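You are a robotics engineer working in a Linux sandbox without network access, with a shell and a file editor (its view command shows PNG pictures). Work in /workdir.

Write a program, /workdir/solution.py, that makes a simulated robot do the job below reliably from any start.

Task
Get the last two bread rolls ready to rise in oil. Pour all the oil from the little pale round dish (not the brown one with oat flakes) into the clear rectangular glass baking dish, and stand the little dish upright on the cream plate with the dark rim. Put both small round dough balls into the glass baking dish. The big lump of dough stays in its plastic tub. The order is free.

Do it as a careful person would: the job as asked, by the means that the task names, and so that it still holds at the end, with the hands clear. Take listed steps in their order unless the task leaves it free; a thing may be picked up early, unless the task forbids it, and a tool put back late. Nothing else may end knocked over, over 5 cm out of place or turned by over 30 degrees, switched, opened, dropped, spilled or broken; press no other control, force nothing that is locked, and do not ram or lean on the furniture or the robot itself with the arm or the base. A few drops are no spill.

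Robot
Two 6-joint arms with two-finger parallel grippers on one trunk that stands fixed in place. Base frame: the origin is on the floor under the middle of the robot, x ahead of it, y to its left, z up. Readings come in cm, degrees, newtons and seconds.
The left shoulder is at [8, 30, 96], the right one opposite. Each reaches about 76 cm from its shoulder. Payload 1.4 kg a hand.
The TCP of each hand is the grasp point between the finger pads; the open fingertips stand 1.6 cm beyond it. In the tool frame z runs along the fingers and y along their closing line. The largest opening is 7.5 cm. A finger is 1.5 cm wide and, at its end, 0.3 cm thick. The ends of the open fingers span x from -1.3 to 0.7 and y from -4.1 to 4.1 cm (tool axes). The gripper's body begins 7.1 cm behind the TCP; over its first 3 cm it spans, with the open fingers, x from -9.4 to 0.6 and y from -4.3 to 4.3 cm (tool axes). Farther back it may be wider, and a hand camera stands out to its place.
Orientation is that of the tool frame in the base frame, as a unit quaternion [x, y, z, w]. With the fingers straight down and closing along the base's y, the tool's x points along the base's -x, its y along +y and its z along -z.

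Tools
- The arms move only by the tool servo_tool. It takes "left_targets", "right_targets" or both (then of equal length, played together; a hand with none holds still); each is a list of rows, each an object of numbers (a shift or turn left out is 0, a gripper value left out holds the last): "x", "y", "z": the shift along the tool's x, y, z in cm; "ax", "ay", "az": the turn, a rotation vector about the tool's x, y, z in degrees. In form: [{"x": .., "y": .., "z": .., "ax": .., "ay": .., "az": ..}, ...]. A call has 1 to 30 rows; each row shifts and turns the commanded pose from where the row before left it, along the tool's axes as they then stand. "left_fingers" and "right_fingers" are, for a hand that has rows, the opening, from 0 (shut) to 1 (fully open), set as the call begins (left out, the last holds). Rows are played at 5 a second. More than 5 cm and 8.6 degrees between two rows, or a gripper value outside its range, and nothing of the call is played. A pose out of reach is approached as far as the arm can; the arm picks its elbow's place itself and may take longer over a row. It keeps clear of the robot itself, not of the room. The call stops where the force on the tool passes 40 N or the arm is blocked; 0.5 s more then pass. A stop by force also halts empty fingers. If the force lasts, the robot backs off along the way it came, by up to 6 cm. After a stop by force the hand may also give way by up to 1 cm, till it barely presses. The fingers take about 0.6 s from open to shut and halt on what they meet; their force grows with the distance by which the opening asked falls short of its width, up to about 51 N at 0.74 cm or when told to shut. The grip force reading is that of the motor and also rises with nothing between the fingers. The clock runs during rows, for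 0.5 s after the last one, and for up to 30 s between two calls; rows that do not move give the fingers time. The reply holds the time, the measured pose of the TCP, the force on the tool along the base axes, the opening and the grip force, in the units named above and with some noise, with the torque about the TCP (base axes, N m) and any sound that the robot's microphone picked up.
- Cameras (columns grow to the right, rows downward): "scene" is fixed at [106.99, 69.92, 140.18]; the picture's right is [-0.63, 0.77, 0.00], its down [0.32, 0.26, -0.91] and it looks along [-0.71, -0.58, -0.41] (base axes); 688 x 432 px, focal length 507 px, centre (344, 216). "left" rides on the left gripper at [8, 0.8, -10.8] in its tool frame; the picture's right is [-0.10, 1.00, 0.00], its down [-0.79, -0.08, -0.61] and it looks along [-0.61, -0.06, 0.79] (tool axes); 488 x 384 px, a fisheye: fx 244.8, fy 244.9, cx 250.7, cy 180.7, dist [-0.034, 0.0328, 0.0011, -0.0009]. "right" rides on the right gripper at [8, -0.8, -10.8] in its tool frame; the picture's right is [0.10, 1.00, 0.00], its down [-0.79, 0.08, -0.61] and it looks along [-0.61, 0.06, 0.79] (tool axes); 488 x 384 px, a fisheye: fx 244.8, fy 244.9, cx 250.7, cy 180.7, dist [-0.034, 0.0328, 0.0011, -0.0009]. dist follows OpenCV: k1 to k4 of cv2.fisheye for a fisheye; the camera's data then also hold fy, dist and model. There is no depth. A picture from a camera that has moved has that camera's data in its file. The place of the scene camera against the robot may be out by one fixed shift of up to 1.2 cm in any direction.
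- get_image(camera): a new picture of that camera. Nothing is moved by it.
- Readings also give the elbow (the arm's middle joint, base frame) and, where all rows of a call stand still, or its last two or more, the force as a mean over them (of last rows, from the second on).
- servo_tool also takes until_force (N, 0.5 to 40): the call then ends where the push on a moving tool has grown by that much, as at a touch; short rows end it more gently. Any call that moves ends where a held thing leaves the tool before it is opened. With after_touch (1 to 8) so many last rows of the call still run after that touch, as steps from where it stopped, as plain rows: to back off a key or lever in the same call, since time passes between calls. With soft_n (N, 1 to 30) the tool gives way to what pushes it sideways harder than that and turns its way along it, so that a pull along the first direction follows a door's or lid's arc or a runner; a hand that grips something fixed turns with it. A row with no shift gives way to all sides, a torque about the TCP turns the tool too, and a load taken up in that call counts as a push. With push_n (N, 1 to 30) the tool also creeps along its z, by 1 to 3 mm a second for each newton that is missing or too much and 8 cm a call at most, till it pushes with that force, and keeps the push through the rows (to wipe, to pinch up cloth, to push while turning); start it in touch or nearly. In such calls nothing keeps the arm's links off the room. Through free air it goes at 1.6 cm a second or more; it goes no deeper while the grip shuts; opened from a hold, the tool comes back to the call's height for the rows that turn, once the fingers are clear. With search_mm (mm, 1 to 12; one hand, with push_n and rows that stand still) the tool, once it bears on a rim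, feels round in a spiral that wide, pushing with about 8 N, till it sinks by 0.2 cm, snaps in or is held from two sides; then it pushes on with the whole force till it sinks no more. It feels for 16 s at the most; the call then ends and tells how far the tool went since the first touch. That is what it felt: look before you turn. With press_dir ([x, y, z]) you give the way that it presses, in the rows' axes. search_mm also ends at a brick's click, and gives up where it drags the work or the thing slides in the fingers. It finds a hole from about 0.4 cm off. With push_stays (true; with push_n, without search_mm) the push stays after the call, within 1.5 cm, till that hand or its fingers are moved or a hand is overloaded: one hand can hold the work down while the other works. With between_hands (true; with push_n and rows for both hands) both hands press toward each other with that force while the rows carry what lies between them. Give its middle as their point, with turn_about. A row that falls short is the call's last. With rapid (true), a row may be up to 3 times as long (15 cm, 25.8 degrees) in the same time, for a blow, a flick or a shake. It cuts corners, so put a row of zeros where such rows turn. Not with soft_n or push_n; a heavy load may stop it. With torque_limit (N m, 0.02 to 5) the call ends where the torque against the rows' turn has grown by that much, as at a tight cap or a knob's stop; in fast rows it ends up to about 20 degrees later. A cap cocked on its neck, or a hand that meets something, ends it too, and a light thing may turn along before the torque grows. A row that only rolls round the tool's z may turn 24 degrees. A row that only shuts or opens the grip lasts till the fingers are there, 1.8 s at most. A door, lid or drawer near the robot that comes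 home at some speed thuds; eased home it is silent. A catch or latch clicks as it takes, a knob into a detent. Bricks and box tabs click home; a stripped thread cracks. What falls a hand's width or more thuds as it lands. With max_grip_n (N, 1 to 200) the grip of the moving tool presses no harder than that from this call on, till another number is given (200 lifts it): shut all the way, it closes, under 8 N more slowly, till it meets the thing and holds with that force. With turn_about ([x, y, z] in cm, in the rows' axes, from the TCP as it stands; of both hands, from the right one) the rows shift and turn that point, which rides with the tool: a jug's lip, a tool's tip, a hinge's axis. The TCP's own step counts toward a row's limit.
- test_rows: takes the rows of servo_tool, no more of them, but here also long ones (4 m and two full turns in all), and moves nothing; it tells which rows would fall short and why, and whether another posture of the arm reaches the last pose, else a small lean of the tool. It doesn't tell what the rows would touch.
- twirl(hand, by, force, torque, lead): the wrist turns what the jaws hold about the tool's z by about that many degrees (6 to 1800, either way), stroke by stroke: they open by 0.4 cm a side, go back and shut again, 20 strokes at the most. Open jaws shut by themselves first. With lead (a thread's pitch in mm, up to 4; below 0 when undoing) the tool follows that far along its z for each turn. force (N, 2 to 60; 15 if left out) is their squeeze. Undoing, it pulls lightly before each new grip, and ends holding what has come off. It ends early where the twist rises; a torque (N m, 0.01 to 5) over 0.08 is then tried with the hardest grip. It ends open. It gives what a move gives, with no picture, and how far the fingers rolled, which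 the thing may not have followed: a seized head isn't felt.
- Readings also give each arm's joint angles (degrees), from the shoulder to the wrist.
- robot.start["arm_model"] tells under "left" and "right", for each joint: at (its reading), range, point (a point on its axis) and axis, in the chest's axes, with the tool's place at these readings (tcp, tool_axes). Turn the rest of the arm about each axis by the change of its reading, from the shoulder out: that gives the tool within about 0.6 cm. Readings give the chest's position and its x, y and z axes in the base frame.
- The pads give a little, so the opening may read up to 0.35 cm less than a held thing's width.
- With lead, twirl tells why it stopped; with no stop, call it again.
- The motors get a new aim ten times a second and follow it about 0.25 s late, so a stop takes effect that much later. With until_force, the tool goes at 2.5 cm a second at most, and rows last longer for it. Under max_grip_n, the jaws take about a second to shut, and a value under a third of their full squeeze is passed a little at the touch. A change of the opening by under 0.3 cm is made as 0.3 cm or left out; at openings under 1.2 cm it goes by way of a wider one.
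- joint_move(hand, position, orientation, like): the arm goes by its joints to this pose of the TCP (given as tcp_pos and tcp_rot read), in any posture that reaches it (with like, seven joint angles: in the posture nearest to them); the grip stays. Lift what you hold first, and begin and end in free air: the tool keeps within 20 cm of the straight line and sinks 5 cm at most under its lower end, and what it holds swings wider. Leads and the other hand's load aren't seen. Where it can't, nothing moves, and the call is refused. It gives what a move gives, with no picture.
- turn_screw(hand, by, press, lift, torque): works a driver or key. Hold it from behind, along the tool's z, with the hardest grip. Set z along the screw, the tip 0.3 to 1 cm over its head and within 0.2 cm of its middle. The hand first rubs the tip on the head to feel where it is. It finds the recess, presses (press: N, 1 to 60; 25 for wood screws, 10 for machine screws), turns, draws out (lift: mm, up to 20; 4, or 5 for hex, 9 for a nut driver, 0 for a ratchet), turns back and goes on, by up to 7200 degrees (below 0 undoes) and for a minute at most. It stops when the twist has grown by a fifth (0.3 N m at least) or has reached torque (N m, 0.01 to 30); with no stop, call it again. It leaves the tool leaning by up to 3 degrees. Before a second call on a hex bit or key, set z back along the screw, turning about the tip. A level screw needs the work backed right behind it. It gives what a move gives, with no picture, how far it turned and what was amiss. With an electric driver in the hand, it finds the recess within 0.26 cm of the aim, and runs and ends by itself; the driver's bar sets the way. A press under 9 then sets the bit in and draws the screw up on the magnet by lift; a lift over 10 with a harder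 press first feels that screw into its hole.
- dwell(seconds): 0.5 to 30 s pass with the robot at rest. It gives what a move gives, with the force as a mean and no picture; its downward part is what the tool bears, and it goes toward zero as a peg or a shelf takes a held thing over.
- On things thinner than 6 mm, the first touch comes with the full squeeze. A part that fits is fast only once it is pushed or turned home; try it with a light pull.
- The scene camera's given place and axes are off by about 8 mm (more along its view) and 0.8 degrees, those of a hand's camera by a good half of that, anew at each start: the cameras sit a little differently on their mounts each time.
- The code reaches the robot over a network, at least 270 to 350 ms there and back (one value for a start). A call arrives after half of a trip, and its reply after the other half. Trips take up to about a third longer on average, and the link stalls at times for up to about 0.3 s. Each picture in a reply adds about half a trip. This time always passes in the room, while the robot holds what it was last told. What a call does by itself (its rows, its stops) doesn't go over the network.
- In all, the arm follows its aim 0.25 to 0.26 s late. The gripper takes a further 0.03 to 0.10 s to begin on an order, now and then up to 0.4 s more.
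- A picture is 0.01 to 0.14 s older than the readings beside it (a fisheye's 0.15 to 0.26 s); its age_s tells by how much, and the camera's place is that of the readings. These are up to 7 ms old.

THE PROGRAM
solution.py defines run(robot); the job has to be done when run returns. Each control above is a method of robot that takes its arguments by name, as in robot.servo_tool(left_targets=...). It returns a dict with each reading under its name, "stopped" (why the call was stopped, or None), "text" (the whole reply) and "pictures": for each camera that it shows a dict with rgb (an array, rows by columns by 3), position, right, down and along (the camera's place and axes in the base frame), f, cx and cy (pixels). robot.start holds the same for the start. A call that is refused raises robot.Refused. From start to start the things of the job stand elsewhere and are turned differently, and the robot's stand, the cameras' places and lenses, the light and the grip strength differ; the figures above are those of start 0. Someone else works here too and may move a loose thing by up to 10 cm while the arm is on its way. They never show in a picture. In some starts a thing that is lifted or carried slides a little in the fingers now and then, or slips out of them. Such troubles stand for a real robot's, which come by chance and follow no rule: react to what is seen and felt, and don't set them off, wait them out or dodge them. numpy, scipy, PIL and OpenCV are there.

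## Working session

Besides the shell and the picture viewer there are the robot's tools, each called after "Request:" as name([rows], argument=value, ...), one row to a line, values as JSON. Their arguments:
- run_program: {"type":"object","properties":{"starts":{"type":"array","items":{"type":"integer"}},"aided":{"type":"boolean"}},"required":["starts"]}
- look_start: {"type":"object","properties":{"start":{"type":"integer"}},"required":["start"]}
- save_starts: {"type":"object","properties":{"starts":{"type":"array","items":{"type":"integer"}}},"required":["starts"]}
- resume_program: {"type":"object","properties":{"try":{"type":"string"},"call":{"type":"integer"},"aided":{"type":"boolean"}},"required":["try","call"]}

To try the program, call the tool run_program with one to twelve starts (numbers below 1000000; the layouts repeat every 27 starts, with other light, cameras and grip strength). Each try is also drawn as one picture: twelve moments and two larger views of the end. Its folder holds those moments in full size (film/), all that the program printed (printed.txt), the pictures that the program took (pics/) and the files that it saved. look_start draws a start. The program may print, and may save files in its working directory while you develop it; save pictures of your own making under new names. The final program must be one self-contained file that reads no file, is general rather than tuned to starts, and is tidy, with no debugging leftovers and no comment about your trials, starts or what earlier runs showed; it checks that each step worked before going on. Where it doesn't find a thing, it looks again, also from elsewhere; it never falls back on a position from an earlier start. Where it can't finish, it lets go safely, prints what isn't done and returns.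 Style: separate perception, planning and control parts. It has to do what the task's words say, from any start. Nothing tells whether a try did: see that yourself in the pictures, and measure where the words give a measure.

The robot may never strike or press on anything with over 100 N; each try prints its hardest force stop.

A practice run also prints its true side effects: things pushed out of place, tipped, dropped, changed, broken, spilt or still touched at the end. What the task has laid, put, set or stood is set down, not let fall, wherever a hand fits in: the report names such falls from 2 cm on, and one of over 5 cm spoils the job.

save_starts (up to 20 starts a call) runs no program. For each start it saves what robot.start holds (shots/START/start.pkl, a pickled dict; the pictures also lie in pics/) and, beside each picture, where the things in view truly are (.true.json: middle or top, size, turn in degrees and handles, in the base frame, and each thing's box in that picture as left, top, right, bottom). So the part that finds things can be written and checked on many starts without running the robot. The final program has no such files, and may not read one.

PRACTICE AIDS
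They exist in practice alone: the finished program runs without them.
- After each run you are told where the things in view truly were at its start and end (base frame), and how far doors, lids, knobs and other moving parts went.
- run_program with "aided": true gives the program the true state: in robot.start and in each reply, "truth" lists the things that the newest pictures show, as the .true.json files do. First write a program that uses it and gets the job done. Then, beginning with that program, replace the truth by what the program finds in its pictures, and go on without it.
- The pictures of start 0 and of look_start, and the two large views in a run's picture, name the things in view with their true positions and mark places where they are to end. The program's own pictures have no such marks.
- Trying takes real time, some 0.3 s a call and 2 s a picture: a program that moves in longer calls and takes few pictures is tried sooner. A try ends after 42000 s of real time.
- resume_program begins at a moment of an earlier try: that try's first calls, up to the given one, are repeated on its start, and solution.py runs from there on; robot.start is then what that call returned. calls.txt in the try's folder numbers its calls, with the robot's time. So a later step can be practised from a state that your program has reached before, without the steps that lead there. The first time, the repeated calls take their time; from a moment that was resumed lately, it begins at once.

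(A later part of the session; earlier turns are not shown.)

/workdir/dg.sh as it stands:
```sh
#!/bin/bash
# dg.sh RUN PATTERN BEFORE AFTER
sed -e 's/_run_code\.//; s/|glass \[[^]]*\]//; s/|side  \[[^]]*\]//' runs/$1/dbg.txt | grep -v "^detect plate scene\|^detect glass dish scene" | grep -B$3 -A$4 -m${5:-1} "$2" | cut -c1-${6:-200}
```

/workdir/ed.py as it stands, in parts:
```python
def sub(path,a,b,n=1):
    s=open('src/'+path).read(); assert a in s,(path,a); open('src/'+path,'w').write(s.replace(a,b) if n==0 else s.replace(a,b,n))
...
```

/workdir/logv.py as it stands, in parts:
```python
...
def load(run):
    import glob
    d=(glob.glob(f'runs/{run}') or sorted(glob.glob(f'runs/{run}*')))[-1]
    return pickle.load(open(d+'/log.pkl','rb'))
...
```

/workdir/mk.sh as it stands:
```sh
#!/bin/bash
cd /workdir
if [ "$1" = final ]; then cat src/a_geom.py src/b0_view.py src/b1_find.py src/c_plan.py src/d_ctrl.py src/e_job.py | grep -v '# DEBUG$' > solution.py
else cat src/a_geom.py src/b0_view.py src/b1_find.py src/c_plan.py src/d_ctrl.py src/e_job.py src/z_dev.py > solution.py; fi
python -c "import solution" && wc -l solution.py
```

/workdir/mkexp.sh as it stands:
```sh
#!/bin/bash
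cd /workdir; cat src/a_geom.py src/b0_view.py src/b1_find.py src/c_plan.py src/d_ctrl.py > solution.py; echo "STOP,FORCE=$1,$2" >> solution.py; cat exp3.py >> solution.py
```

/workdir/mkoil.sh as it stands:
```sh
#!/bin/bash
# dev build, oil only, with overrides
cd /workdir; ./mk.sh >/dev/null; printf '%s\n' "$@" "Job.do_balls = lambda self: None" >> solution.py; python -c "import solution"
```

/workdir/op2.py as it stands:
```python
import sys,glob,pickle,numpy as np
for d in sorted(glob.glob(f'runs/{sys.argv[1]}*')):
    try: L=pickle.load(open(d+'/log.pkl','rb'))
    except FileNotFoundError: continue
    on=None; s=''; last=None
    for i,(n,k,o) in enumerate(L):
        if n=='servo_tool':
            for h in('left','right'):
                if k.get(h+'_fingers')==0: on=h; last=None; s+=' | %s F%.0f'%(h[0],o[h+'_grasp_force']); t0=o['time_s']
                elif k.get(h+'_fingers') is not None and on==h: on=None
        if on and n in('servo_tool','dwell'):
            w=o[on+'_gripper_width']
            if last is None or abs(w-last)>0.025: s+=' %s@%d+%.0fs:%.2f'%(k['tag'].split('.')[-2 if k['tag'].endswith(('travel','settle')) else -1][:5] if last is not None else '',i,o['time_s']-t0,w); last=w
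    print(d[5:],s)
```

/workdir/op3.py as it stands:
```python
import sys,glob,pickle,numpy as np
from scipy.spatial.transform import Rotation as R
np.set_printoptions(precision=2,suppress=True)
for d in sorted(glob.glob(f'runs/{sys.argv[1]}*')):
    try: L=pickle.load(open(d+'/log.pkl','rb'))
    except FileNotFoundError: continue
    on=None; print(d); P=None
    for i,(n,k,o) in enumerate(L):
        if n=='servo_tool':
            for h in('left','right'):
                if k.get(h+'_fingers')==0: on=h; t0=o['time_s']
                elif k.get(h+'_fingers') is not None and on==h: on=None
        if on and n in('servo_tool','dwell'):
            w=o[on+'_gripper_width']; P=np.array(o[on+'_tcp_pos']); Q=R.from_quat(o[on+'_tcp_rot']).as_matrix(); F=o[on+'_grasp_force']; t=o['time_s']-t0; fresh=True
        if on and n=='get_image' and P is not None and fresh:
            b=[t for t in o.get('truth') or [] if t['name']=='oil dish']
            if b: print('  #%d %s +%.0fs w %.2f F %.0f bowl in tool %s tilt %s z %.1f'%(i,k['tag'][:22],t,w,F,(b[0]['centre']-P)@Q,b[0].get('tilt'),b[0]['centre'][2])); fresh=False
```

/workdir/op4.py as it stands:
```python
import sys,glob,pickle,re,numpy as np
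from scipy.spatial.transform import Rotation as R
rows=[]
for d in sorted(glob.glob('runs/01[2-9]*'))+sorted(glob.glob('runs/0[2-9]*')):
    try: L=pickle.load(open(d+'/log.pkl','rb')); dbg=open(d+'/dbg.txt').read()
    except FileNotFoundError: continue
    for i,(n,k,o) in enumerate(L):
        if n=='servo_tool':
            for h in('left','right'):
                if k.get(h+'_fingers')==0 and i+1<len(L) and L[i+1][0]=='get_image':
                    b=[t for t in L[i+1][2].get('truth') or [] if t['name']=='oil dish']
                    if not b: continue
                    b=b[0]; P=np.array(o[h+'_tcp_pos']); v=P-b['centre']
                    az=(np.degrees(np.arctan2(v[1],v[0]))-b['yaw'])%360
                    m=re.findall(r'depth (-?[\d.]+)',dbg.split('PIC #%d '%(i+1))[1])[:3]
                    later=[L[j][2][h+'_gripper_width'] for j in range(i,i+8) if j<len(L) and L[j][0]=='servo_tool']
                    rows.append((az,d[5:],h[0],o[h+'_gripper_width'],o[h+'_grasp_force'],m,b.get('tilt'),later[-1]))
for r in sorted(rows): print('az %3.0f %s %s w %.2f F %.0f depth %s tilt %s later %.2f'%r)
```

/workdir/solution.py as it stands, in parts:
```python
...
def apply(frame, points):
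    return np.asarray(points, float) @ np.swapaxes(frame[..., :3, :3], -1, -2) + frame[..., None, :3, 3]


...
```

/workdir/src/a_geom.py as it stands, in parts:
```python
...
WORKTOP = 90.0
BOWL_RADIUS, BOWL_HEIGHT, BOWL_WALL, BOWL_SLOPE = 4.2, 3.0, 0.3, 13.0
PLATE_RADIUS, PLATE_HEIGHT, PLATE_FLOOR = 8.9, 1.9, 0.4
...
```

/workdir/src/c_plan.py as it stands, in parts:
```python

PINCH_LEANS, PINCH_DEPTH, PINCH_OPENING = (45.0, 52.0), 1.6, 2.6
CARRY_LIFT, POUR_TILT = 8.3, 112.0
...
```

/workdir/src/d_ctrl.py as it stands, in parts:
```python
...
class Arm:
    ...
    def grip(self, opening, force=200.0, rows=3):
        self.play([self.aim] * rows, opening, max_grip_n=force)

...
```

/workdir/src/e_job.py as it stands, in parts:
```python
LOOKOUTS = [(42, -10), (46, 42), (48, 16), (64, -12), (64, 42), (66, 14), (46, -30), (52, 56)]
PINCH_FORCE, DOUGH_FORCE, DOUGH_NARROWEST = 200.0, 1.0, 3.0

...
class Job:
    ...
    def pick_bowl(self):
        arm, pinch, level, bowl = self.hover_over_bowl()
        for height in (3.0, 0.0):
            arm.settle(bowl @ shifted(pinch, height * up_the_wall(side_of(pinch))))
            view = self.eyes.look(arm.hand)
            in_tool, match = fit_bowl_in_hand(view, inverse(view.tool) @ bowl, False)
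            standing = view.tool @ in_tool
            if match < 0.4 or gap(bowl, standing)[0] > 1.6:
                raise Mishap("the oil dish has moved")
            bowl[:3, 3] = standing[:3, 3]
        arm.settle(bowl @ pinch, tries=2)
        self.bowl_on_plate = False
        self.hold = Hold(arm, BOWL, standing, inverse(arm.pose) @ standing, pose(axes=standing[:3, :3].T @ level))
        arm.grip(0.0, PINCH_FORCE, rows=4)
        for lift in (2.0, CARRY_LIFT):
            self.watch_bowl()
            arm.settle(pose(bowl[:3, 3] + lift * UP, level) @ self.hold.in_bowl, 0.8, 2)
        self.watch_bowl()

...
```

```bash
cd /workdir && cat > bench.py <<'E'
# usage: bench.py RUN cycles call call ... : builds a solution.py that replays these logged calls (negative: reversed) again and again
import sys,pickle,json,numpy as np
from scipy.spatial.transform import Rotation as R
L=pickle.load(open(f'runs/{sys.argv[1]}/log.pkl','rb')); seq=[]; hand=None
def rev(rows):
    out=[]
    for r in rows[::-1]:
        Q=R.from_rotvec([r['ax'],r['ay'],r['az']],degrees=True).inv(); t=-Q.apply([r['x'],r['y'],r['z']])
        out.append(dict(zip(('x','y','z','ax','ay','az'),map(float,[*t,*Q.as_rotvec(degrees=True)]))))
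    return out
for a in sys.argv[3:]:
    if a[0]=='w': seq.append((a,float(a[1:]))); continue
    k=L[abs(int(a))][1]; hand='left' if 'left_targets' in k else 'right'; rows=k[hand+'_targets']
    seq.append((a,rev(rows) if int(a)<0 else rows))
open('solution.py','w').write(f'''SEQ={seq!r}
def run(robot):
    h={hand!r}; t0=robot.start['time_s']; out='%.2f/%.0f'%(robot.start[h+'_gripper_width'],robot.start[h+'_grasp_force']); last=robot.start[h+'_gripper_width']
    for c in range({sys.argv[2]}):
        for name,rows in SEQ:
            r=robot.dwell(seconds=rows) if name[0]=='w' else robot.servo_tool(**{{h+'_targets':rows}})
            w=r[h+'_gripper_width']
            if abs(w-last)>0.025: out+=' c%d[%s]+%.0fs:%.2f/%.0f'%(c,name,r['time_s']-t0,w,r[h+'_grasp_force']); last=w
            if w<0.05: print(out); return
    print(out,'end +%.0fs'%(r['time_s']-t0))
''')
E
python - <<'E'
import pickle
for s in ('018_start56','018_start68','018_start61'):
    L=pickle.load(open(f'/workdir/runs/{s}/log.pkl','rb'))
    print(s,[(i,k['tag'].split('.')[0][:5],len(k.get('left_targets') or k.get('right_targets') or [])) for i,(n,k,o) in enumerate(L) if n in('servo_tool','dwell') and (20<i<42 or (s[-2:]=='61' and 50<i<72))])
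E
sed -n 20,32p runs/018_start56/calls.txt | cut -c1-150
```

```text
018_start56 [(22, 'pick_', 4), (24, 'pick_', 5), (25, 'pick_', 4), (27, 'pick_', 12), (30, 'pour', 27), (33, 'do_oi', 30), (34, 'do_oi', 26), (35, 'pour', 0), (37, 'do_oi', 20), (40, 'stand', 20)]
018_start68 [(21, 'pick_', 2), (23, 'pick_', 4), (25, 'pick_', 5), (26, 'pick_', 4), (28, 'pick_', 12), (31, 'pour', 25), (34, 'do_oi', 30), (35, 'do_oi', 26), (36, 'pour', 0), (38, 'do_oi', 20), (41, 'stand', 17)]
018_start61 [(21, 'pick_', 4), (23, 'pick_', 5), (24, 'pick_', 3), (26, 'pick_', 12), (29, 'pour', 21), (30, 'recov', 0), (32, 'park', 25), (34, 'look_', 21), (38, 'look_', 8), (52, 'pick_', 4), (54, 'pick_', 5), (55, 'pick_', 4), (57, 'pick_', 12), (60, 'pour', 16), (63, 'do_oi', 30), (64, 'do_oi', 26), (65, 'pour', 0), (67, 'do_oi', 20), (70, 'stand', 14)]
20 36.5 s servo_tool
21 36.9 s get_image
22 39.0 s servo_tool
23 39.3 s get_image
24 41.4 s servo_tool
25 43.0 s servo_tool
26 43.4 s get_image
27 46.9 s servo_tool
28 47.2 s get_image
29 47.8 s get_image
30 54.6 s servo_tool
31 55.0 s get_image
32 55.6 s get_image
```

```bash
cd /workdir && python bench.py 018_start56 12 -37 37 -30 30
```

```text
(no output)
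```

Request:
resume_program(try="018_start56", call=38, aided=true)

```text
start 56: the program ran to its end; ended at 344 s after 48 calls; force stops 0; side effects: oil dish is still touched; picture: runs/021_start56/film.png
truly, at the start (base frame, cm): oil dish middle [46.6, 0.8, 91.5], turned -172.0 degrees; glass baking dish middle [53.5, 29.2, 92.7], turned 175.0 degrees; side plate middle [62.0, 0.0, 90.9], turned -90.0 degrees; dough ball middle [60.9, 46.1, 91.5]; glass dish top [53.5, 29.2, 90.5], turned 175.0 degrees; dough ball middle [48.0, 45.9, 91.5]; right bench cupboard drawer middle [60.0, -25.0, 77.9], slid to 0.0 (shut 0.0, open 47.5)
truly, at the end (base frame, cm): oil dish middle [46.8, 32.5, 98.7], turned -148.0 degrees; glass baking dish middle [53.5, 29.2, 92.7], turned 175.0 degrees; side plate middle [62.0, 0.0, 90.9], turned -90.0 degrees; dough ball middle [60.9, 46.1, 91.5]; glass dish top [53.5, 29.2, 90.5], turned 175.0 degrees; dough ball middle [48.0, 45.9, 91.5]; middle bench cupboard drawer middle [60.0, 35.0, 77.9], slid to 0.0 (shut 0.0, open 47.5); terry towel middle [88.1, 31.2, 90.3], its own corners [[77.1, 63.8, 90.7], [73.5, 4.0, 90.5], [100.4, -0.3, 90.6], [104.1, 59.4, 90.3]], 100% lying open
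truly, parts that move: right bench cupboard drawer slides from 0 (shut) to 475 (open) mm: 0 at the start, 0 to 0 on the way, 0 at the end; middle bench cupboard drawer slides from 0 (shut) to 475 (open) mm: 0 at the start, 0 to 0 on the way, 0 at the end
0.82/57 c2[30]+67s:0.79/57 c4[-37]+94s:0.18/56 end +266s
```

```bash
cd /workdir && python bench.py 018_start68 12 -38 38 -31 31
```

```text
(no output)
```

Request:
resume_program(try="018_start68", call=39, aided=true)

```text
start 68: the program ran to its end; ended at 337 s after 48 calls; force stops 0; side effects: oil dish is still touched; picture: runs/022_start68/film.png
truly, at the start (base frame, cm): oil dish middle [43.6, 3.8, 91.5], turned 21.0 degrees; glass baking dish middle [56.0, 30.0, 92.7], turned 0.0 degrees; side plate middle [62.0, 5.0, 90.9], turned -90.0 degrees; dough ball middle [60.9, 51.1, 91.5]; glass dish top [56.0, 30.0, 90.5], turned 0.0 degrees; dough ball middle [48.0, 50.9, 91.5]; right bench cupboard drawer middle [60.0, -20.0, 77.9], slid to 0.0 (shut 0.0, open 47.5)
truly, at the end (base frame, cm): oil dish middle [48.1, 34.1, 99.9], turned 49.0 degrees; glass baking dish middle [56.0, 30.0, 92.7], turned 0.0 degrees; side plate middle [62.0, 5.0, 90.9], turned -90.0 degrees; dough ball middle [60.9, 51.1, 91.5]; glass dish top [56.0, 30.0, 90.5], turned 0.0 degrees; dough ball middle [48.0, 50.9, 91.5]; middle bench cupboard drawer middle [60.0, 40.0, 77.9], slid to 0.0 (shut 0.0, open 47.5); terry towel middle [88.1, 36.2, 90.3], its own corners [[77.1, 68.8, 90.7], [73.5, 9.0, 90.5], [100.4, 4.7, 90.6], [104.1, 64.4, 90.3]], 100% lying open
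truly, parts that move: right bench cupboard drawer slides from 0 (shut) to 475 (open) mm: 0 at the start, 0 to 0 on the way, 0 at the end; middle bench cupboard drawer slides from 0 (shut) to 475 (open) mm: 0 at the start, 0 to 0 on the way, 0 at the end
0.85/57 end +257s
```

```bash
cd /workdir && ./mkoil.sh "PINCH_FORCE=200.0" "PINCH_DEPTH=2.15" "BOWL_SLOPE=14.0"; ./dg.sh 020_start63 MISHAP 8 1 1 200; ./dg.sh 020_start25 "MISHAP the oil dish has moved" 12 1 1 200
```

```text
scene error [-0.34 -0.25  0.    0.49 -0.79  0.05]
PIC #17 scene pick_bowl.hover_over_bowl.glance dough [43.0, 45.9, 91.5]|dough [55.9, 46.1, 91.5]|oil d [41.2, -5.2, 91.5]
  left t=39.9 aim [42.27 -0.83 95.2 ] lag [-0.05  0.05  0.6 ] [-0.4 -0.2 -0.3] open 2.65 F [-0.2, 2.6, 1.1] 
PIC #19 left do_oil.pick_bowl dough [43.0, 45.9, 91.5]|dough [55.9, 46.1, 91.5]|oil d [41.2, -5.2, 91.5]
bowl in hand 0.76 [ 0.09 -0.05 -0.03 -0.46  0.42]
  left t=42.6 aim [42.   -1.52 92.21] lag [ 0.05 -0.08  0.57] [-0.6 -0.2 -0.3] open 2.65 F [1.0, -0.3, 1.4] 
PIC #21 left do_oil.pick_bowl dough [43.0, 45.9, 91.5]|dough [55.9, 46.1, 91.5]|oil d [41.2, -5.2, 91.5]
bowl in hand 0.52 [-0.47 -0.81  1.62  0.24  3.89]
MISHAP the oil dish has moved
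  left t=50.4 aim [ 28.  46. 112.] lag [-0.04 -0.27 -0.04] [-0.1 -0.1 -0. ] open 2.65 F [-2.6, -4.4, -6.5] 
detect dough ball scene [('0.78*', [48.8, 41.3, 0.0]), ('0.62*', [61.0, 41.2, 0.0]), ('0.55c', [43.6, 17.7, 0.0]), ('0.55c', [45.6, 14.3, 0.0])]
ratings {'l-1/45': -inf, 'l-1/52': -inf, 'l+1/45': 4.8, 'l+1/52': 2.5, 'r-1/45': -inf, 'r-1/52': -inf, 'r+1/45': -inf, 'r+1/52': -inf}
  left t=120.1 aim [47.13 23.13 98.19] lag [-0.03 -0.02  0.11] [ 0.5 -0.1 -0.2] open 2.62 F [1.6, -1.0, 1.5] 
PIC #55 left do_oil.pick_bowl.hover_over_bowl dough [48.0, 40.9, 91.5]|dough [60.9, 41.1, 91.5]|oil d [47.9, 17.6, 92.0]
detect oil dish hand [('0.62*', [48.3, 17.6, 0.0]), ('0.62', [48.2, 17.7, 0.0]), ('0.62', [48.3, 17.7, 0.0])] [-0.49  2.3 ] [48.32 17.44 93.78]
PIC #56 scene pick_bowl.hover_over_bowl.anchor dough [48.0, 40.9, 91.5]|dough [60.9, 41.1, 91.5]|oil d [47.9, 17.6, 92.0]
detect oil dish scene [('0.83*', [46.9, 17.4, 0.0]), ('0.32c', [56.8, 25.1, 0.0])]
PIC #57 scene pick_bowl.hover_over_bowl.glance dough [48.0, 40.9, 91.5]|dough [60.9, 41.1, 91.5]|oil d [47.9, 17.6, 92.0]
  left t=124.5 aim [47.84 22.19 95.76] lag [0.05 0.05 0.46] [ 0.6 -0.2 -0. ] open 2.62 F [1.4, 0.5, 2.3] 
  left t=125.7 aim [47.77 22.11 95.41] lag [0.09 0.13 0.55] [ 0.6 -0.6  0.2] open 2.62 F [-0.4, 0.7, 2.2] 
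PIC #60 left do_oil.pick_bowl dough [48.0, 40.9, 91.5]|dough [60.9, 41.1, 91.5]|oil d [47.9, 17.6, 92.0]
bowl in hand 0.38 [ 0.09 -0.19  0.15  0.09  0.49]
MISHAP the oil dish has moved
  left t=131.3 aim [ 28.  46. 112.] lag [ 0.22 -0.2  -0.19] [-0.5  0.3 -0.3] open 2.62 F [-0.1, -2.9, -4.0] 
```

Request:
run_program(starts=[61,63,77,25,31,70,5,11,22,17], aided=true)

```text
start 61: the program ran to its end; ended at 119 s after 58 calls; force stops 0; side effects: none; picture: runs/023_start61/film.png
truly, at the start (base frame, cm): oil dish middle [40.5, -10.7, 91.5], turned 40.0 degrees; glass baking dish middle [52.5, 14.8, 92.7], turned 178.0 degrees; side plate middle [62.0, -10.0, 90.9], turned -90.0 degrees; dough ball middle [60.9, 36.1, 91.5]; glass dish top [52.5, 14.8, 90.5], turned 178.0 degrees; dough ball middle [48.0, 35.9, 91.5]; right bench cupboard drawer middle [60.0, -35.0, 77.9], slid to 0.0 (shut 0.0, open 47.5); middle bench cupboard drawer middle [60.0, 25.0, 77.9], slid to 0.0 (shut 0.0, open 47.5)
truly, at the end (base frame, cm): oil dish middle [61.9, -9.9, 91.9], turned 25.0 degrees; glass baking dish middle [52.5, 14.8, 92.7], turned 178.0 degrees; side plate middle [62.0, -10.0, 90.9], turned -90.0 degrees; dough ball middle [60.9, 36.1, 91.5]; glass dish top [52.5, 14.8, 90.5], turned 178.0 degrees; dough ball middle [48.0, 35.9, 91.5]
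truly, parts that move: right bench cupboard drawer slides from 0 (shut) to 475 (open) mm: 0 at the start, 0 to 0 on the way, 0 at the end; middle bench cupboard drawer slides from 0 (shut) to 475 (open) mm: 0 at the start, 0 to 0 on the way, 0 at the end
Not done: only 0 of the 2 dough balls are seen in the glass dish

start 63: the program ran to its end; ended at 137 s after 61 calls; force stops 0; side effects: none; picture: runs/023_start63/film.png
truly, at the start (base frame, cm): oil dish middle [41.2, -5.2, 91.5], turned -102.0 degrees; glass baking dish middle [50.0, 23.8, 92.7], turned 179.0 degrees; side plate middle [57.0, 0.0, 90.9], turned -90.0 degrees; dough ball middle [55.9, 46.1, 91.5]; glass dish top [50.0, 23.8, 90.5], turned 179.0 degrees; dough ball middle [43.0, 45.9, 91.5]; middle bench cupboard drawer middle [55.0, 35.0, 77.9], slid to 0.0 (shut 0.0, open 47.5)
truly, at the end (base frame, cm): oil dish middle [57.0, 0.2, 91.9], turned -36.0 degrees; glass baking dish middle [50.0, 23.8, 92.7], turned 179.0 degrees; side plate middle [57.0, 0.0, 90.9], turned -90.0 degrees; dough ball middle [55.9, 46.1, 91.5]; glass dish top [50.0, 23.8, 90.5], turned 179.0 degrees; dough ball middle [43.0, 45.9, 91.5]; middle bench cupboard drawer middle [55.0, 35.0, 77.9], slid to 0.0 (shut 0.0, open 47.5)
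truly, parts that move: middle bench cupboard drawer slides from 0 (shut) to 475 (open) mm: 0 at the start, 0 to 0 on the way, 0 at the end; right bench cupboard drawer slides from 0 (shut) to 475 (open) mm: 0 at the start, 0 to 0 on the way, 0 at the end
Not done: only 0 of the 2 dough balls are seen in the glass dish

start 77: the program ran to its end; ended at 146 s after 64 calls; force stops 0; side effects: none; picture: runs/023_start77/film.png
truly, at the start (base frame, cm): oil dish middle [45.2, -2.5, 91.5], turned 5.0 degrees; glass baking dish middle [54.9, 24.7, 92.7], turned 2.0 degrees; side plate middle [62.0, 0.0, 90.9], turned -90.0 degrees; dough ball middle [60.9, 46.1, 91.5]; glass dish top [54.9, 24.7, 90.5], turned 2.0 degrees; dough ball middle [48.0, 45.9, 91.5]; right bench cupboard drawer middle [60.0, -25.0, 77.9], slid to 0.0 (shut 0.0, open 47.5)
truly, at the end (base frame, cm): oil dish middle [61.7, 0.1, 91.9], turned 27.0 degrees; glass baking dish middle [54.9, 24.7, 92.7], turned 2.0 degrees; side plate middle [62.0, 0.0, 90.9], turned -90.0 degrees; dough ball middle [60.9, 46.1, 91.5]; glass dish top [54.9, 24.7, 90.5], turned 2.0 degrees; dough ball middle [48.0, 45.9, 91.5]
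truly, parts that move: right bench cupboard drawer slides from 0 (shut) to 475 (open) mm: 0 at the start, 0 to 0 on the way, 0 at the end; middle bench cupboard drawer slides from 0 (shut) to 475 (open) mm: 0 at the start, 0 to 0 on the way, 0 at the end
Not done: only 0 of the 2 dough balls are seen in the glass dish

start 25: the program ran to its end; ended at 206 s after 102 calls; force stops 0; side effects: none; picture: runs/023_start25/film.png
truly, at the start (base frame, cm): oil dish middle [45.1, 0.7, 91.5], turned 170.0 degrees; glass baking dish middle [56.0, 20.0, 92.7], turned 0.0 degrees; side plate middle [62.0, -5.0, 90.9], turned -90.0 degrees; dough ball middle [60.9, 41.1, 91.5]; glass dish top [56.0, 20.0, 90.5], turned 0.0 degrees; dough ball middle [48.0, 40.9, 91.5]; right bench cupboard drawer middle [60.0, -30.0, 77.9], slid to 0.0 (shut 0.0, open 47.5); middle bench cupboard drawer middle [60.0, 30.0, 77.9], slid to 0.0 (shut 0.0, open 47.5)
truly, at the end (base frame, cm): oil dish middle [62.2, -5.2, 91.9], turned 148.0 degrees; glass baking dish middle [56.0, 20.0, 92.7], turned 0.0 degrees; side plate middle [62.0, -5.0, 90.9], turned -90.0 degrees; dough ball middle [60.9, 41.1, 91.5]; glass dish top [56.0, 20.0, 90.5], turned 0.0 degrees; dough ball middle [48.0, 40.9, 91.5]
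truly, parts that move: right bench cupboard drawer slides from 0 (shut) to 475 (open) mm: 0 at the start, 0 to 0 on the way, 0 at the end; middle bench cupboard drawer slides from 0 (shut) to 475 (open) mm: 0 at the start, 0 to 0 on the way, 0 at the end
the left hand cannot reach the plate; looking again
Not done: only 0 of the 2 dough balls are seen in the glass dish

start 31: the program ran to its end; ended at 121 s after 64 calls; force stops 0; side effects: none; picture: runs/023_start31/film.png
truly, at the start (base frame, cm): oil dish middle [39.4, -14.9, 91.5], turned -123.0 degrees; glass baking dish middle [52.6, 15.8, 92.7], turned 2.0 degrees; side plate middle [62.0, -10.0, 90.9], turned -90.0 degrees; dough ball middle [60.9, 36.1, 91.5]; glass dish top [52.6, 15.8, 90.5], turned 2.0 degrees; dough ball middle [48.0, 35.9, 91.5]; right bench cupboard drawer middle [60.0, -35.0, 77.9], slid to 0.0 (shut 0.0, open 47.5); middle bench cupboard drawer middle [60.0, 25.0, 77.9], slid to 0.0 (shut 0.0, open 47.5)
truly, at the end (base frame, cm): oil dish middle [62.2, -10.2, 91.9], turned -134.0 degrees; glass baking dish middle [52.6, 15.8, 92.7], turned 2.0 degrees; side plate middle [62.0, -10.0, 90.9], turned -90.0 degrees; dough ball middle [60.9, 36.1, 91.5]; glass dish top [52.6, 15.8, 90.5], turned 2.0 degrees; dough ball middle [48.0, 35.9, 91.5]
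truly, parts that move: right bench cupboard drawer slides from 0 (shut) to 475 (open) mm: 0 at the start, 0 to 0 on the way, 0 at the end; middle bench cupboard drawer slides from 0 (shut) to 475 (open) mm: 0 at the start, 0 to 0 on the way, 0 at the end
Not done: only 0 of the 2 dough balls are seen in the glass dish

start 70: the program ran to its end; ended at 143 s after 61 calls; force stops 0; side effects: none; picture: runs/023_start70/film.png
truly, at the start (base frame, cm): oil dish middle [46.0, -1.0, 91.5], turned 97.0 degrees; glass baking dish middle [52.7, 29.3, 92.7], turned -180.0 degrees; side plate middle [62.0, 0.0, 90.9], turned -90.0 degrees; dough ball middle [60.9, 46.1, 91.5]; glass dish top [52.7, 29.3, 90.5], turned -180.0 degrees; dough ball middle [48.0, 45.9, 91.5]; right bench cupboard drawer middle [60.0, -25.0, 77.9], slid to 0.0 (shut 0.0, open 47.5)
truly, at the end (base frame, cm): oil dish middle [61.9, -0.4, 91.9], turned 125.0 degrees; glass baking dish middle [52.7, 29.3, 92.7], turned -180.0 degrees; side plate middle [62.0, 0.0, 90.9], turned -90.0 degrees; dough ball middle [60.9, 46.1, 91.5]; glass dish top [52.7, 29.3, 90.5], turned -180.0 degrees; dough ball middle [48.0, 45.9, 91.5]
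truly, parts that move: right bench cupboard drawer slides from 0 (shut) to 475 (open) mm: 0 at the start, 0 to 0 on the way, 0 at the end; middle bench cupboard drawer slides from 0 (shut) to 475 (open) mm: 0 at the start, 0 to 0 on the way, 0 at the end
Not done: only 0 of the 2 dough balls are seen in the glass dish

start 5: the program ran to its end; ended at 133 s after 60 calls; force stops 0; side effects: none; picture: runs/023_start5/film.png
truly, at the start (base frame, cm): oil dish middle [46.4, -0.9, 91.5], turned 14.0 degrees; glass baking dish middle [51.8, 26.5, 92.7], turned -166.0 degrees; side plate middle [62.0, 0.0, 90.9], turned -90.0 degrees; dough ball middle [60.9, 46.1, 91.5]; glass dish top [51.8, 26.5, 90.5], turned -166.0 degrees; dough ball middle [48.0, 45.9, 91.5]; right bench cupboard drawer middle [60.0, -25.0, 77.9], slid to 0.0 (shut 0.0, open 47.5)
truly, at the end (base frame, cm): oil dish middle [62.0, -0.1, 91.9], turned -10.0 degrees; glass baking dish middle [51.8, 26.5, 92.7], turned -166.0 degrees; side plate middle [62.0, 0.0, 90.9], turned -90.0 degrees; dough ball middle [60.9, 46.1, 91.5]; glass dish top [51.8, 26.5, 90.5], turned -166.0 degrees; dough ball middle [48.0, 45.9, 91.5]
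truly, parts that move: right bench cupboard drawer slides from 0 (shut) to 475 (open) mm: 0 at the start, 0 to 0 on the way, 0 at the end; middle bench cupboard drawer slides from 0 (shut) to 475 (open) mm: 0 at the start, 0 to 0 on the way, 0 at the end
Not done: only 0 of the 2 dough balls are seen in the glass dish

start 11: the program ran to its end; ended at 143 s after 64 calls; force stops 0; side effects: none; picture: runs/023_start11/film.png
truly, at the start (base frame, cm): oil dish middle [40.1, -11.2, 91.5], turned -37.0 degrees; glass baking dish middle [56.0, 20.0, 92.7], turned 0.0 degrees; side plate middle [62.0, -5.0, 90.9], turned -90.0 degrees; dough ball middle [60.9, 41.1, 91.5]; glass dish top [56.0, 20.0, 90.5], turned 0.0 degrees; dough ball middle [48.0, 40.9, 91.5]; right bench cupboard drawer middle [60.0, -30.0, 77.9], slid to 0.0 (shut 0.0, open 47.5); middle bench cupboard drawer middle [60.0, 30.0, 77.9], slid to 0.0 (shut 0.0, open 47.5)
truly, at the end (base frame, cm): oil dish middle [62.0, -4.7, 91.9], turned 4.0 degrees; glass baking dish middle [56.0, 20.0, 92.7], turned 0.0 degrees; side plate middle [62.0, -5.0, 90.9], turned -90.0 degrees; dough ball middle [60.9, 41.1, 91.5]; glass dish top [56.0, 20.0, 90.5], turned 0.0 degrees; dough ball middle [48.0, 40.9, 91.5]
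truly, parts that move: right bench cupboard drawer slides from 0 (shut) to 475 (open) mm: 0 at the start, 0 to 0 on the way, 0 at the end; middle bench cupboard drawer slides from 0 (shut) to 475 (open) mm: 0 at the start, 0 to 0 on the way, 0 at the end
Not done: only 0 of the 2 dough balls are seen in the glass dish

start 22: the program ran to its end; ended at 140 s after 65 calls; force stops 0; side effects: none; picture: runs/023_start22/film.png
truly, at the start (base frame, cm): oil dish middle [44.1, -7.0, 91.5], turned 20.0 degrees; glass baking dish middle [50.3, 23.2, 92.7], turned 4.0 degrees; side plate middle [62.0, -5.0, 90.9], turned -90.0 degrees; dough ball middle [60.9, 41.1, 91.5]; glass dish top [50.3, 23.2, 90.5], turned 4.0 degrees; dough ball middle [48.0, 40.9, 91.5]; right bench cupboard drawer middle [60.0, -30.0, 77.9], slid to 0.0 (shut 0.0, open 47.5)
truly, at the end (base frame, cm): oil dish middle [61.8, -4.8, 91.9], turned 54.0 degrees; glass baking dish middle [50.3, 23.2, 92.7], turned 4.0 degrees; side plate middle [62.0, -5.0, 90.9], turned -90.0 degrees; dough ball middle [60.9, 41.1, 91.5]; glass dish top [50.3, 23.2, 90.5], turned 4.0 degrees; dough ball middle [48.0, 40.9, 91.5]
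truly, parts that move: right bench cupboard drawer slides from 0 (shut) to 475 (open) mm: 0 at the start, 0 to 0 on the way, 0 at the end; middle bench cupboard drawer slides from 0 (shut) to 475 (open) mm: 0 at the start, 0 to 0 on the way, 0 at the end
Not done: only 0 of the 2 dough balls are seen in the glass dish

start 17: the program ran to its end; ended at 115 s after 56 calls; force stops 0; side effects: none; picture: runs/023_start17/film.png
truly, at the start (base frame, cm): oil dish middle [53.9, -15.5, 91.5], turned 51.0 degrees; glass baking dish middle [63.8, 17.9, 92.7], turned 172.0 degrees; side plate middle [72.0, -10.0, 90.9], turned -90.0 degrees; dough ball middle [70.9, 36.1, 91.5]; glass dish top [63.8, 17.9, 90.5], turned 172.0 degrees; dough ball middle [58.0, 35.9, 91.5]; right bench cupboard drawer middle [70.0, -35.0, 77.9], slid to 0.0 (shut 0.0, open 47.5); middle bench cupboard drawer middle [70.0, 25.0, 77.9], slid to 0.0 (shut 0.0, open 47.5)
truly, at the end (base frame, cm): oil dish middle [72.1, -10.1, 91.9], turned 46.0 degrees; glass baking dish middle [63.8, 17.9, 92.7], turned 172.0 degrees; side plate middle [72.0, -10.0, 90.9], turned -90.0 degrees; dough ball middle [70.9, 36.1, 91.5]; glass dish top [63.8, 17.9, 90.5], turned 172.0 degrees; dough ball middle [58.0, 35.9, 91.5]
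truly, parts that move: right bench cupboard drawer slides from 0 (shut) to 475 (open) mm: 0 at the start, 0 to 0 on the way, 0 at the end; middle bench cupboard drawer slides from 0 (shut) to 475 (open) mm: 0 at the start, 0 to 0 on the way, 0 at the end
Not done: only 0 of the 2 dough balls are seen in the glass dish
```

```bash
cd /workdir; python op2.py 023; for d in runs/023*; do echo $d $(grep -h "^depth" $d/dbg.txt | cut -c7-); done
```

```text
023_start11  | l F55 @23+0s:1.02 pour@35+27s:0.99
023_start17  | r F60 @22+0s:0.94 pour@30+15s:0.91
023_start22  | l F58 @22+0s:1.05 pick_@27+8s:1.01 stand@43+50s:0.98
023_start25  | l F54 @24+0s:1.05 pick_@26+2s:0.98 pour@33+15s:0.94 pour@36+24s:0.84 pour@37+30s:0.32 | r F54 @75+0s:0.98
023_start31  | r F58 @23+0s:1.02 pour@31+15s:0.99 stand@49+54s:0.96
023_start5  | l F57 @24+0s:1.05
023_start61  | r F56 @21+0s:0.95 pick_@24+4s:0.92 pour@29+15s:0.88
023_start63  | l F53 @23+0s:1.09 pick_@25+2s:1.04 pour@31+17s:0.94
023_start70  | l F51 @26+0s:1.02
023_start77  | l F52 @23+0s:1.05 pour@31+16s:1.01 stand@41+45s:0.97
runs/023_start11 2.00 1.95 2.14 2.18 2.11 2.09 2.17 2.18
runs/023_start17 1.96 1.94 1.91 1.88 1.85 1.89 1.90
runs/023_start22 2.13 2.12 2.12 1.99 2.01 1.99 2.05 2.17 2.14
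runs/023_start25 2.14 2.00 2.02 1.95 0.82 0.92 2.07 2.14 2.14 2.14 2.11
runs/023_start31 2.11 2.12 2.17 2.03 2.02 2.05 2.04 2.02 2.12
runs/023_start5 2.25 2.23 2.24 2.23 2.22 2.21 2.22
runs/023_start61 1.92 1.87 1.89 1.90 1.96 1.93 1.96 1.94
runs/023_start63 2.06 2.01 1.99 1.97 1.94 1.97 1.96 1.95
runs/023_start70 2.18 2.16 2.17 2.15 2.13 2.15 2.11
runs/023_start77 2.19 2.19 2.18 2.18 2.16 2.19 2.21 2.20
```

```bash
cd /workdir && python - <<'E'
from ed import *
sub('e_job.py','arm.grip(0.0, PINCH_FORCE, rows=4)','arm.grip(PINCH_GAP, rows=4)')
sub('e_job.py','PINCH_FORCE, DOUGH_FORCE, DOUGH_NARROWEST = 200.0, 1.0, 3.0','PINCH_GAP, DOUGH_FORCE, DOUGH_NARROWEST = 0.6, 1.0, 3.0')
sub('c_plan.py','(45.0, 52.0), 1.6, 2.6','(45.0, 52.0), 2.15, 2.6')
sub('a_geom.py','0.3, 13.0','0.3, 14.0')
E
sed -i "s/k.get(h+'_fingers')==0/k.get(h+'_fingers',1)<0.13/" op2.py op3.py op4.py
sed -i "s/s+=' %s@%d+%.0fs:%.2f'%(\(.*\),w); last=w/s+=' %s@%d+%.0fs:%.2f\/%.0f'%(\1,w,o[on+'_grasp_force']); last=w/" op2.py; tail -3 op2.py
./mkoil.sh "PINCH_GAP=0.6"; ./dg.sh 023_start25 MISHAP 8 1 1 200
```

```text
            w=o[on+'_gripper_width']
            if last is None or abs(w-last)>0.025: s+=' %s@%d+%.0fs:%.2f/%.0f'%(k['tag'].split('.')[-2 if k['tag'].endswith(('travel','settle')) else -1][:5] if last is not None else '',i,o['time_s']-t0,w,o[on+'_grasp_force']); last=w
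    print(d[5:],s)
  left t=96.0 aim [41.91 -1.79 94.87] lag [-0.21  0.07  0.18] [-0.1  0.7 -0.5] open 0.32 F [3.4, -2.4, 1.4] 
  left t=97.7 aim [41.89 -1.8  94.27] lag [-0.32  0.08  0.09] [ 0.   0.9 -0.5] open 0.32 F [-0.4, 1.4, 1.9] 
  left t=99.1 aim [41.99 -1.8  93.67] lag [-0.25  0.05  0.25] [-0.3  0.7 -0.4] open 0.32 F [-0.1, -0.3, 1.8] 
  left t=100.5 aim [41.93 -1.77 93.07] lag [-0.05 -0.03  0.74] [-0.8  0.  -0.3] open 0.32 F [-0.5, 0.8, 2.6] 
  left t=102.0 aim [41.73 -1.69 92.47] lag [ 0.13 -0.13  1.27] [-0.9 -1.2  0. ] open 0.32 F [-0.6, 0.1, 4.8] 
  left t=103.6 aim [41.73 -1.69 93.74] lag [-0.12  0.2   0.05] [ 0.1 -0.3  0.1] open 0.32 F [-4.8, 5.5, -1.5] 
  left t=105.3 aim [41.73 -1.69 93.74] lag [-0.13  0.18  0.06] [ 0.1 -0.3  0.1] open 2.62 F [-2.2, 3.3, -0.5] 
  left t=107.7 aim [ 41.    -2.32 100.62] lag [ 0.04  0.13 -0.4 ] [ 0.2  0.3 -0.2] open 2.62 F [-0.3, 2.1, -1.5] 
MISHAP the left hand cannot reach the plate
  left t=114.0 aim [ 28.  46. 112.] lag [-0.06 -0.15 -0.04] [ 0.4  0.  -0.1] open 2.62 F [-0.7, -1.8, -4.6] 
```

Request:
run_program(starts=[25,63,77,61,22,31], aided=true)

```text
start 25: the program ran to its end; ended at 131 s after 59 calls; force stops 0; side effects: none; picture: runs/024_start25/film.png
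truly, at the start (base frame, cm): oil dish middle [45.1, 0.7, 91.5], turned 170.0 degrees; glass baking dish middle [56.0, 20.0, 92.7], turned 0.0 degrees; side plate middle [62.0, -5.0, 90.9], turned -90.0 degrees; dough ball middle [60.9, 41.1, 91.5]; glass dish top [56.0, 20.0, 90.5], turned 0.0 degrees; dough ball middle [48.0, 40.9, 91.5]; right bench cupboard drawer middle [60.0, -30.0, 77.9], slid to 0.0 (shut 0.0, open 47.5); middle bench cupboard drawer middle [60.0, 30.0, 77.9], slid to 0.0 (shut 0.0, open 47.5)
truly, at the end (base frame, cm): oil dish middle [61.8, -4.9, 91.9], turned 171.0 degrees; glass baking dish middle [56.0, 20.0, 92.7], turned 0.0 degrees; side plate middle [62.0, -5.0, 90.9], turned -90.0 degrees; dough ball middle [60.9, 41.1, 91.5]; glass dish top [56.0, 20.0, 90.5], turned 0.0 degrees; dough ball middle [48.0, 40.9, 91.5]
truly, parts that move: right bench cupboard drawer slides from 0 (shut) to 475 (open) mm: 0 at the start, 0 to 0 on the way, 0 at the end; middle bench cupboard drawer slides from 0 (shut) to 475 (open) mm: 0 at the start, 0 to 0 on the way, 0 at the end
Not done: only 0 of the 2 dough balls are seen in the glass dish

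start 63: the program ran to its end; ended at 144 s after 64 calls; force stops 0; side effects: none; picture: runs/024_start63/film.png
truly, at the start (base frame, cm): oil dish middle [41.2, -5.2, 91.5], turned -102.0 degrees; glass baking dish middle [50.0, 23.8, 92.7], turned 179.0 degrees; side plate middle [57.0, 0.0, 90.9], turned -90.0 degrees; dough ball middle [55.9, 46.1, 91.5]; glass dish top [50.0, 23.8, 90.5], turned 179.0 degrees; dough ball middle [43.0, 45.9, 91.5]; middle bench cupboard drawer middle [55.0, 35.0, 77.9], slid to 0.0 (shut 0.0, open 47.5)
truly, at the end (base frame, cm): oil dish middle [57.1, -0.1, 91.9], turned -54.0 degrees; glass baking dish middle [50.0, 23.8, 92.7], turned 179.0 degrees; side plate middle [57.0, 0.0, 90.9], turned -90.0 degrees; dough ball middle [55.9, 46.1, 91.5]; glass dish top [50.0, 23.8, 90.5], turned 179.0 degrees; dough ball middle [43.0, 45.9, 91.5]; middle bench cupboard drawer middle [55.0, 35.0, 77.9], slid to 0.0 (shut 0.0, open 47.5)
truly, parts that move: middle bench cupboard drawer slides from 0 (shut) to 475 (open) mm: 0 at the start, 0 to 0 on the way, 0 at the end; right bench cupboard drawer slides from 0 (shut) to 475 (open) mm: 0 at the start, 0 to 0 on the way, 0 at the end
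Not done: only 0 of the 2 dough balls are seen in the glass dish

start 77: the program ran to its end; ended at 137 s after 63 calls; force stops 0; side effects: none; picture: runs/024_start77/film.png
truly, at the start (base frame, cm): oil dish middle [45.2, -2.5, 91.5], turned 5.0 degrees; glass baking dish middle [54.9, 24.7, 92.7], turned 2.0 degrees; side plate middle [62.0, 0.0, 90.9], turned -90.0 degrees; dough ball middle [60.9, 46.1, 91.5]; glass dish top [54.9, 24.7, 90.5], turned 2.0 degrees; dough ball middle [48.0, 45.9, 91.5]; right bench cupboard drawer middle [60.0, -25.0, 77.9], slid to 0.0 (shut 0.0, open 47.5)
truly, at the end (base frame, cm): oil dish middle [62.2, 0.1, 91.9], turned 30.0 degrees; glass baking dish middle [54.9, 24.7, 92.7], turned 2.0 degrees; side plate middle [62.0, 0.0, 90.9], turned -90.0 degrees; dough ball middle [60.9, 46.1, 91.5]; glass dish top [54.9, 24.7, 90.5], turned 2.0 degrees; dough ball middle [48.0, 45.9, 91.5]
truly, parts that move: right bench cupboard drawer slides from 0 (shut) to 475 (open) mm: 0 at the start, 0 to 0 on the way, 0 at the end; middle bench cupboard drawer slides from 0 (shut) to 475 (open) mm: 0 at the start, 0 to 0 on the way, 0 at the end
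Not done: only 0 of the 2 dough balls are seen in the glass dish

start 61: the program ran to its end; ended at 222 s after 114 calls; force stops 0; side effects: none; picture: runs/024_start61/film.png
truly, at the start (base frame, cm): oil dish middle [40.5, -10.7, 91.5], turned 40.0 degrees; glass baking dish middle [52.5, 14.8, 92.7], turned 178.0 degrees; side plate middle [62.0, -10.0, 90.9], turned -90.0 degrees; dough ball middle [60.9, 36.1, 91.5]; glass dish top [52.5, 14.8, 90.5], turned 178.0 degrees; dough ball middle [48.0, 35.9, 91.5]; right bench cupboard drawer middle [60.0, -35.0, 77.9], slid to 0.0 (shut 0.0, open 47.5); middle bench cupboard drawer middle [60.0, 25.0, 77.9], slid to 0.0 (shut 0.0, open 47.5)
truly, at the end (base frame, cm): oil dish middle [61.8, -10.3, 91.9], turned -14.0 degrees; glass baking dish middle [52.5, 14.8, 92.7], turned 178.0 degrees; side plate middle [62.0, -10.3, 90.9], turned -90.0 degrees; dough ball middle [60.9, 36.1, 91.5]; glass dish top [52.5, 14.8, 90.5], turned 178.0 degrees; dough ball middle [48.0, 35.9, 91.5]
truly, parts that move: right bench cupboard drawer slides from 0 (shut) to 475 (open) mm: 0 at the start, 0 to 0 on the way, 0 at the end; middle bench cupboard drawer slides from 0 (shut) to 475 (open) mm: 0 at the start, 0 to 0 on the way, 0 at the end
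stopped in row 20 (right hand): the held thing left the tool; the commanded pose is now the measured one; looking again
the oil dish is not seen standing empty on the plate; looking again
Not done: only 0 of the 2 dough balls are seen in the glass dish

start 22: the program ran to its end; ended at 137 s after 64 calls; force stops 0; side effects: none; picture: runs/024_start22/film.png
truly, at the start (base frame, cm): oil dish middle [44.1, -7.0, 91.5], turned 20.0 degrees; glass baking dish middle [50.3, 23.2, 92.7], turned 4.0 degrees; side plate middle [62.0, -5.0, 90.9], turned -90.0 degrees; dough ball middle [60.9, 41.1, 91.5]; glass dish top [50.3, 23.2, 90.5], turned 4.0 degrees; dough ball middle [48.0, 40.9, 91.5]; right bench cupboard drawer middle [60.0, -30.0, 77.9], slid to 0.0 (shut 0.0, open 47.5)
truly, at the end (base frame, cm): oil dish middle [60.2, -3.5, 91.9], turned 59.0 degrees; glass baking dish middle [50.3, 23.2, 92.7], turned 4.0 degrees; side plate middle [62.0, -5.0, 90.9], turned -90.0 degrees; dough ball middle [60.9, 41.1, 91.5]; glass dish top [50.3, 23.2, 90.5], turned 4.0 degrees; dough ball middle [48.0, 40.9, 91.5]
truly, parts that move: right bench cupboard drawer slides from 0 (shut) to 475 (open) mm: 0 at the start, 0 to 0 on the way, 0 at the end; middle bench cupboard drawer slides from 0 (shut) to 475 (open) mm: 0 at the start, 0 to 0 on the way, 0 at the end
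Not done: only 0 of the 2 dough balls are seen in the glass dish

start 31: the program ran to its end; ended at 124 s after 66 calls; force stops 0; side effects: none; picture: runs/024_start31/film.png
truly, at the start (base frame, cm): oil dish middle [39.4, -14.9, 91.5], turned -123.0 degrees; glass baking dish middle [52.6, 15.8, 92.7], turned 2.0 degrees; side plate middle [62.0, -10.0, 90.9], turned -90.0 degrees; dough ball middle [60.9, 36.1, 91.5]; glass dish top [52.6, 15.8, 90.5], turned 2.0 degrees; dough ball middle [48.0, 35.9, 91.5]; right bench cupboard drawer middle [60.0, -35.0, 77.9], slid to 0.0 (shut 0.0, open 47.5); middle bench cupboard drawer middle [60.0, 25.0, 77.9], slid to 0.0 (shut 0.0, open 47.5)
truly, at the end (base frame, cm): oil dish middle [61.6, -10.2, 91.9], turned -133.0 degrees; glass baking dish middle [52.6, 15.8, 92.7], turned 2.0 degrees; side plate middle [62.0, -10.0, 90.9], turned -90.0 degrees; dough ball middle [60.9, 36.1, 91.5]; glass dish top [52.6, 15.8, 90.5], turned 2.0 degrees; dough ball middle [48.0, 35.9, 91.5]
truly, parts that move: right bench cupboard drawer slides from 0 (shut) to 475 (open) mm: 0 at the start, 0 to 0 on the way, 0 at the end; middle bench cupboard drawer slides from 0 (shut) to 475 (open) mm: 0 at the start, 0 to 0 on the way, 0 at the end
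Not done: only 0 of the 2 dough balls are seen in the glass dish
```

```bash
cd /workdir; python op2.py 024; for d in runs/024*; do echo $d $(grep -h "^depth" $d/dbg.txt | cut -c7-); done
```

```text
024_start22  | l F32 @23+0s:1.01/32 pick_@25+2s:0.98/32 pour@34+24s:0.94/30 pour@38+39s:0.88/26 stand@41+45s:0.84/23 stand@43+48s:0.80/22
024_start25  | l F32 @23+0s:1.08/32 pick_@25+3s:1.01/32 pour@36+30s:0.98/31 pour@39+39s:1.01/31 stand@42+44s:0.98/31 touch@48+53s:1.01/31 touch@49+54s:0.98/31
024_start31  | r F35 @23+0s:1.05/35 pick_@28+7s:0.99/33 stand@44+47s:0.96/29
024_start61  | r F32 @21+0s:1.02/32 pour@29+15s:0.95/28 pour@36+34s:0.88/26 pour@39+44s:0.65/0 | r F42 @89+0s:1.16/42 pick_@91+3s:1.09/32 pick_@94+9s:1.05/30
024_start63  | l F22 @26+0s:1.09/22 pick_@28+2s:0.99/36 pour@34+16s:0.86/28 pour@40+28s:0.73/22 pour@44+44s:0.65/16
024_start77  | l F28 @24+0s:1.01/28 pick_@27+4s:0.97/26 pour@36+30s:0.94/23 pour@39+40s:0.86/19
runs/024_start22 2.09 2.10 2.09 2.09 1.92 1.84 1.68 1.69
runs/024_start25 2.16 2.07 2.11 2.15 2.04 2.12 2.05
runs/024_start31 2.14 2.10 2.13 1.97 1.98 2.05 1.98 2.06 2.09
runs/024_start61 1.99 1.99 2.02 1.90 1.92 1.97 1.26 0.66 1.88 2.18 1.93 2.01 1.92 1.93
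runs/024_start63 2.09 2.03 2.03 1.74 1.73 1.50 1.35 1.33
runs/024_start77 2.13 2.07 2.04 2.11 2.09 1.78 1.80 1.81
```

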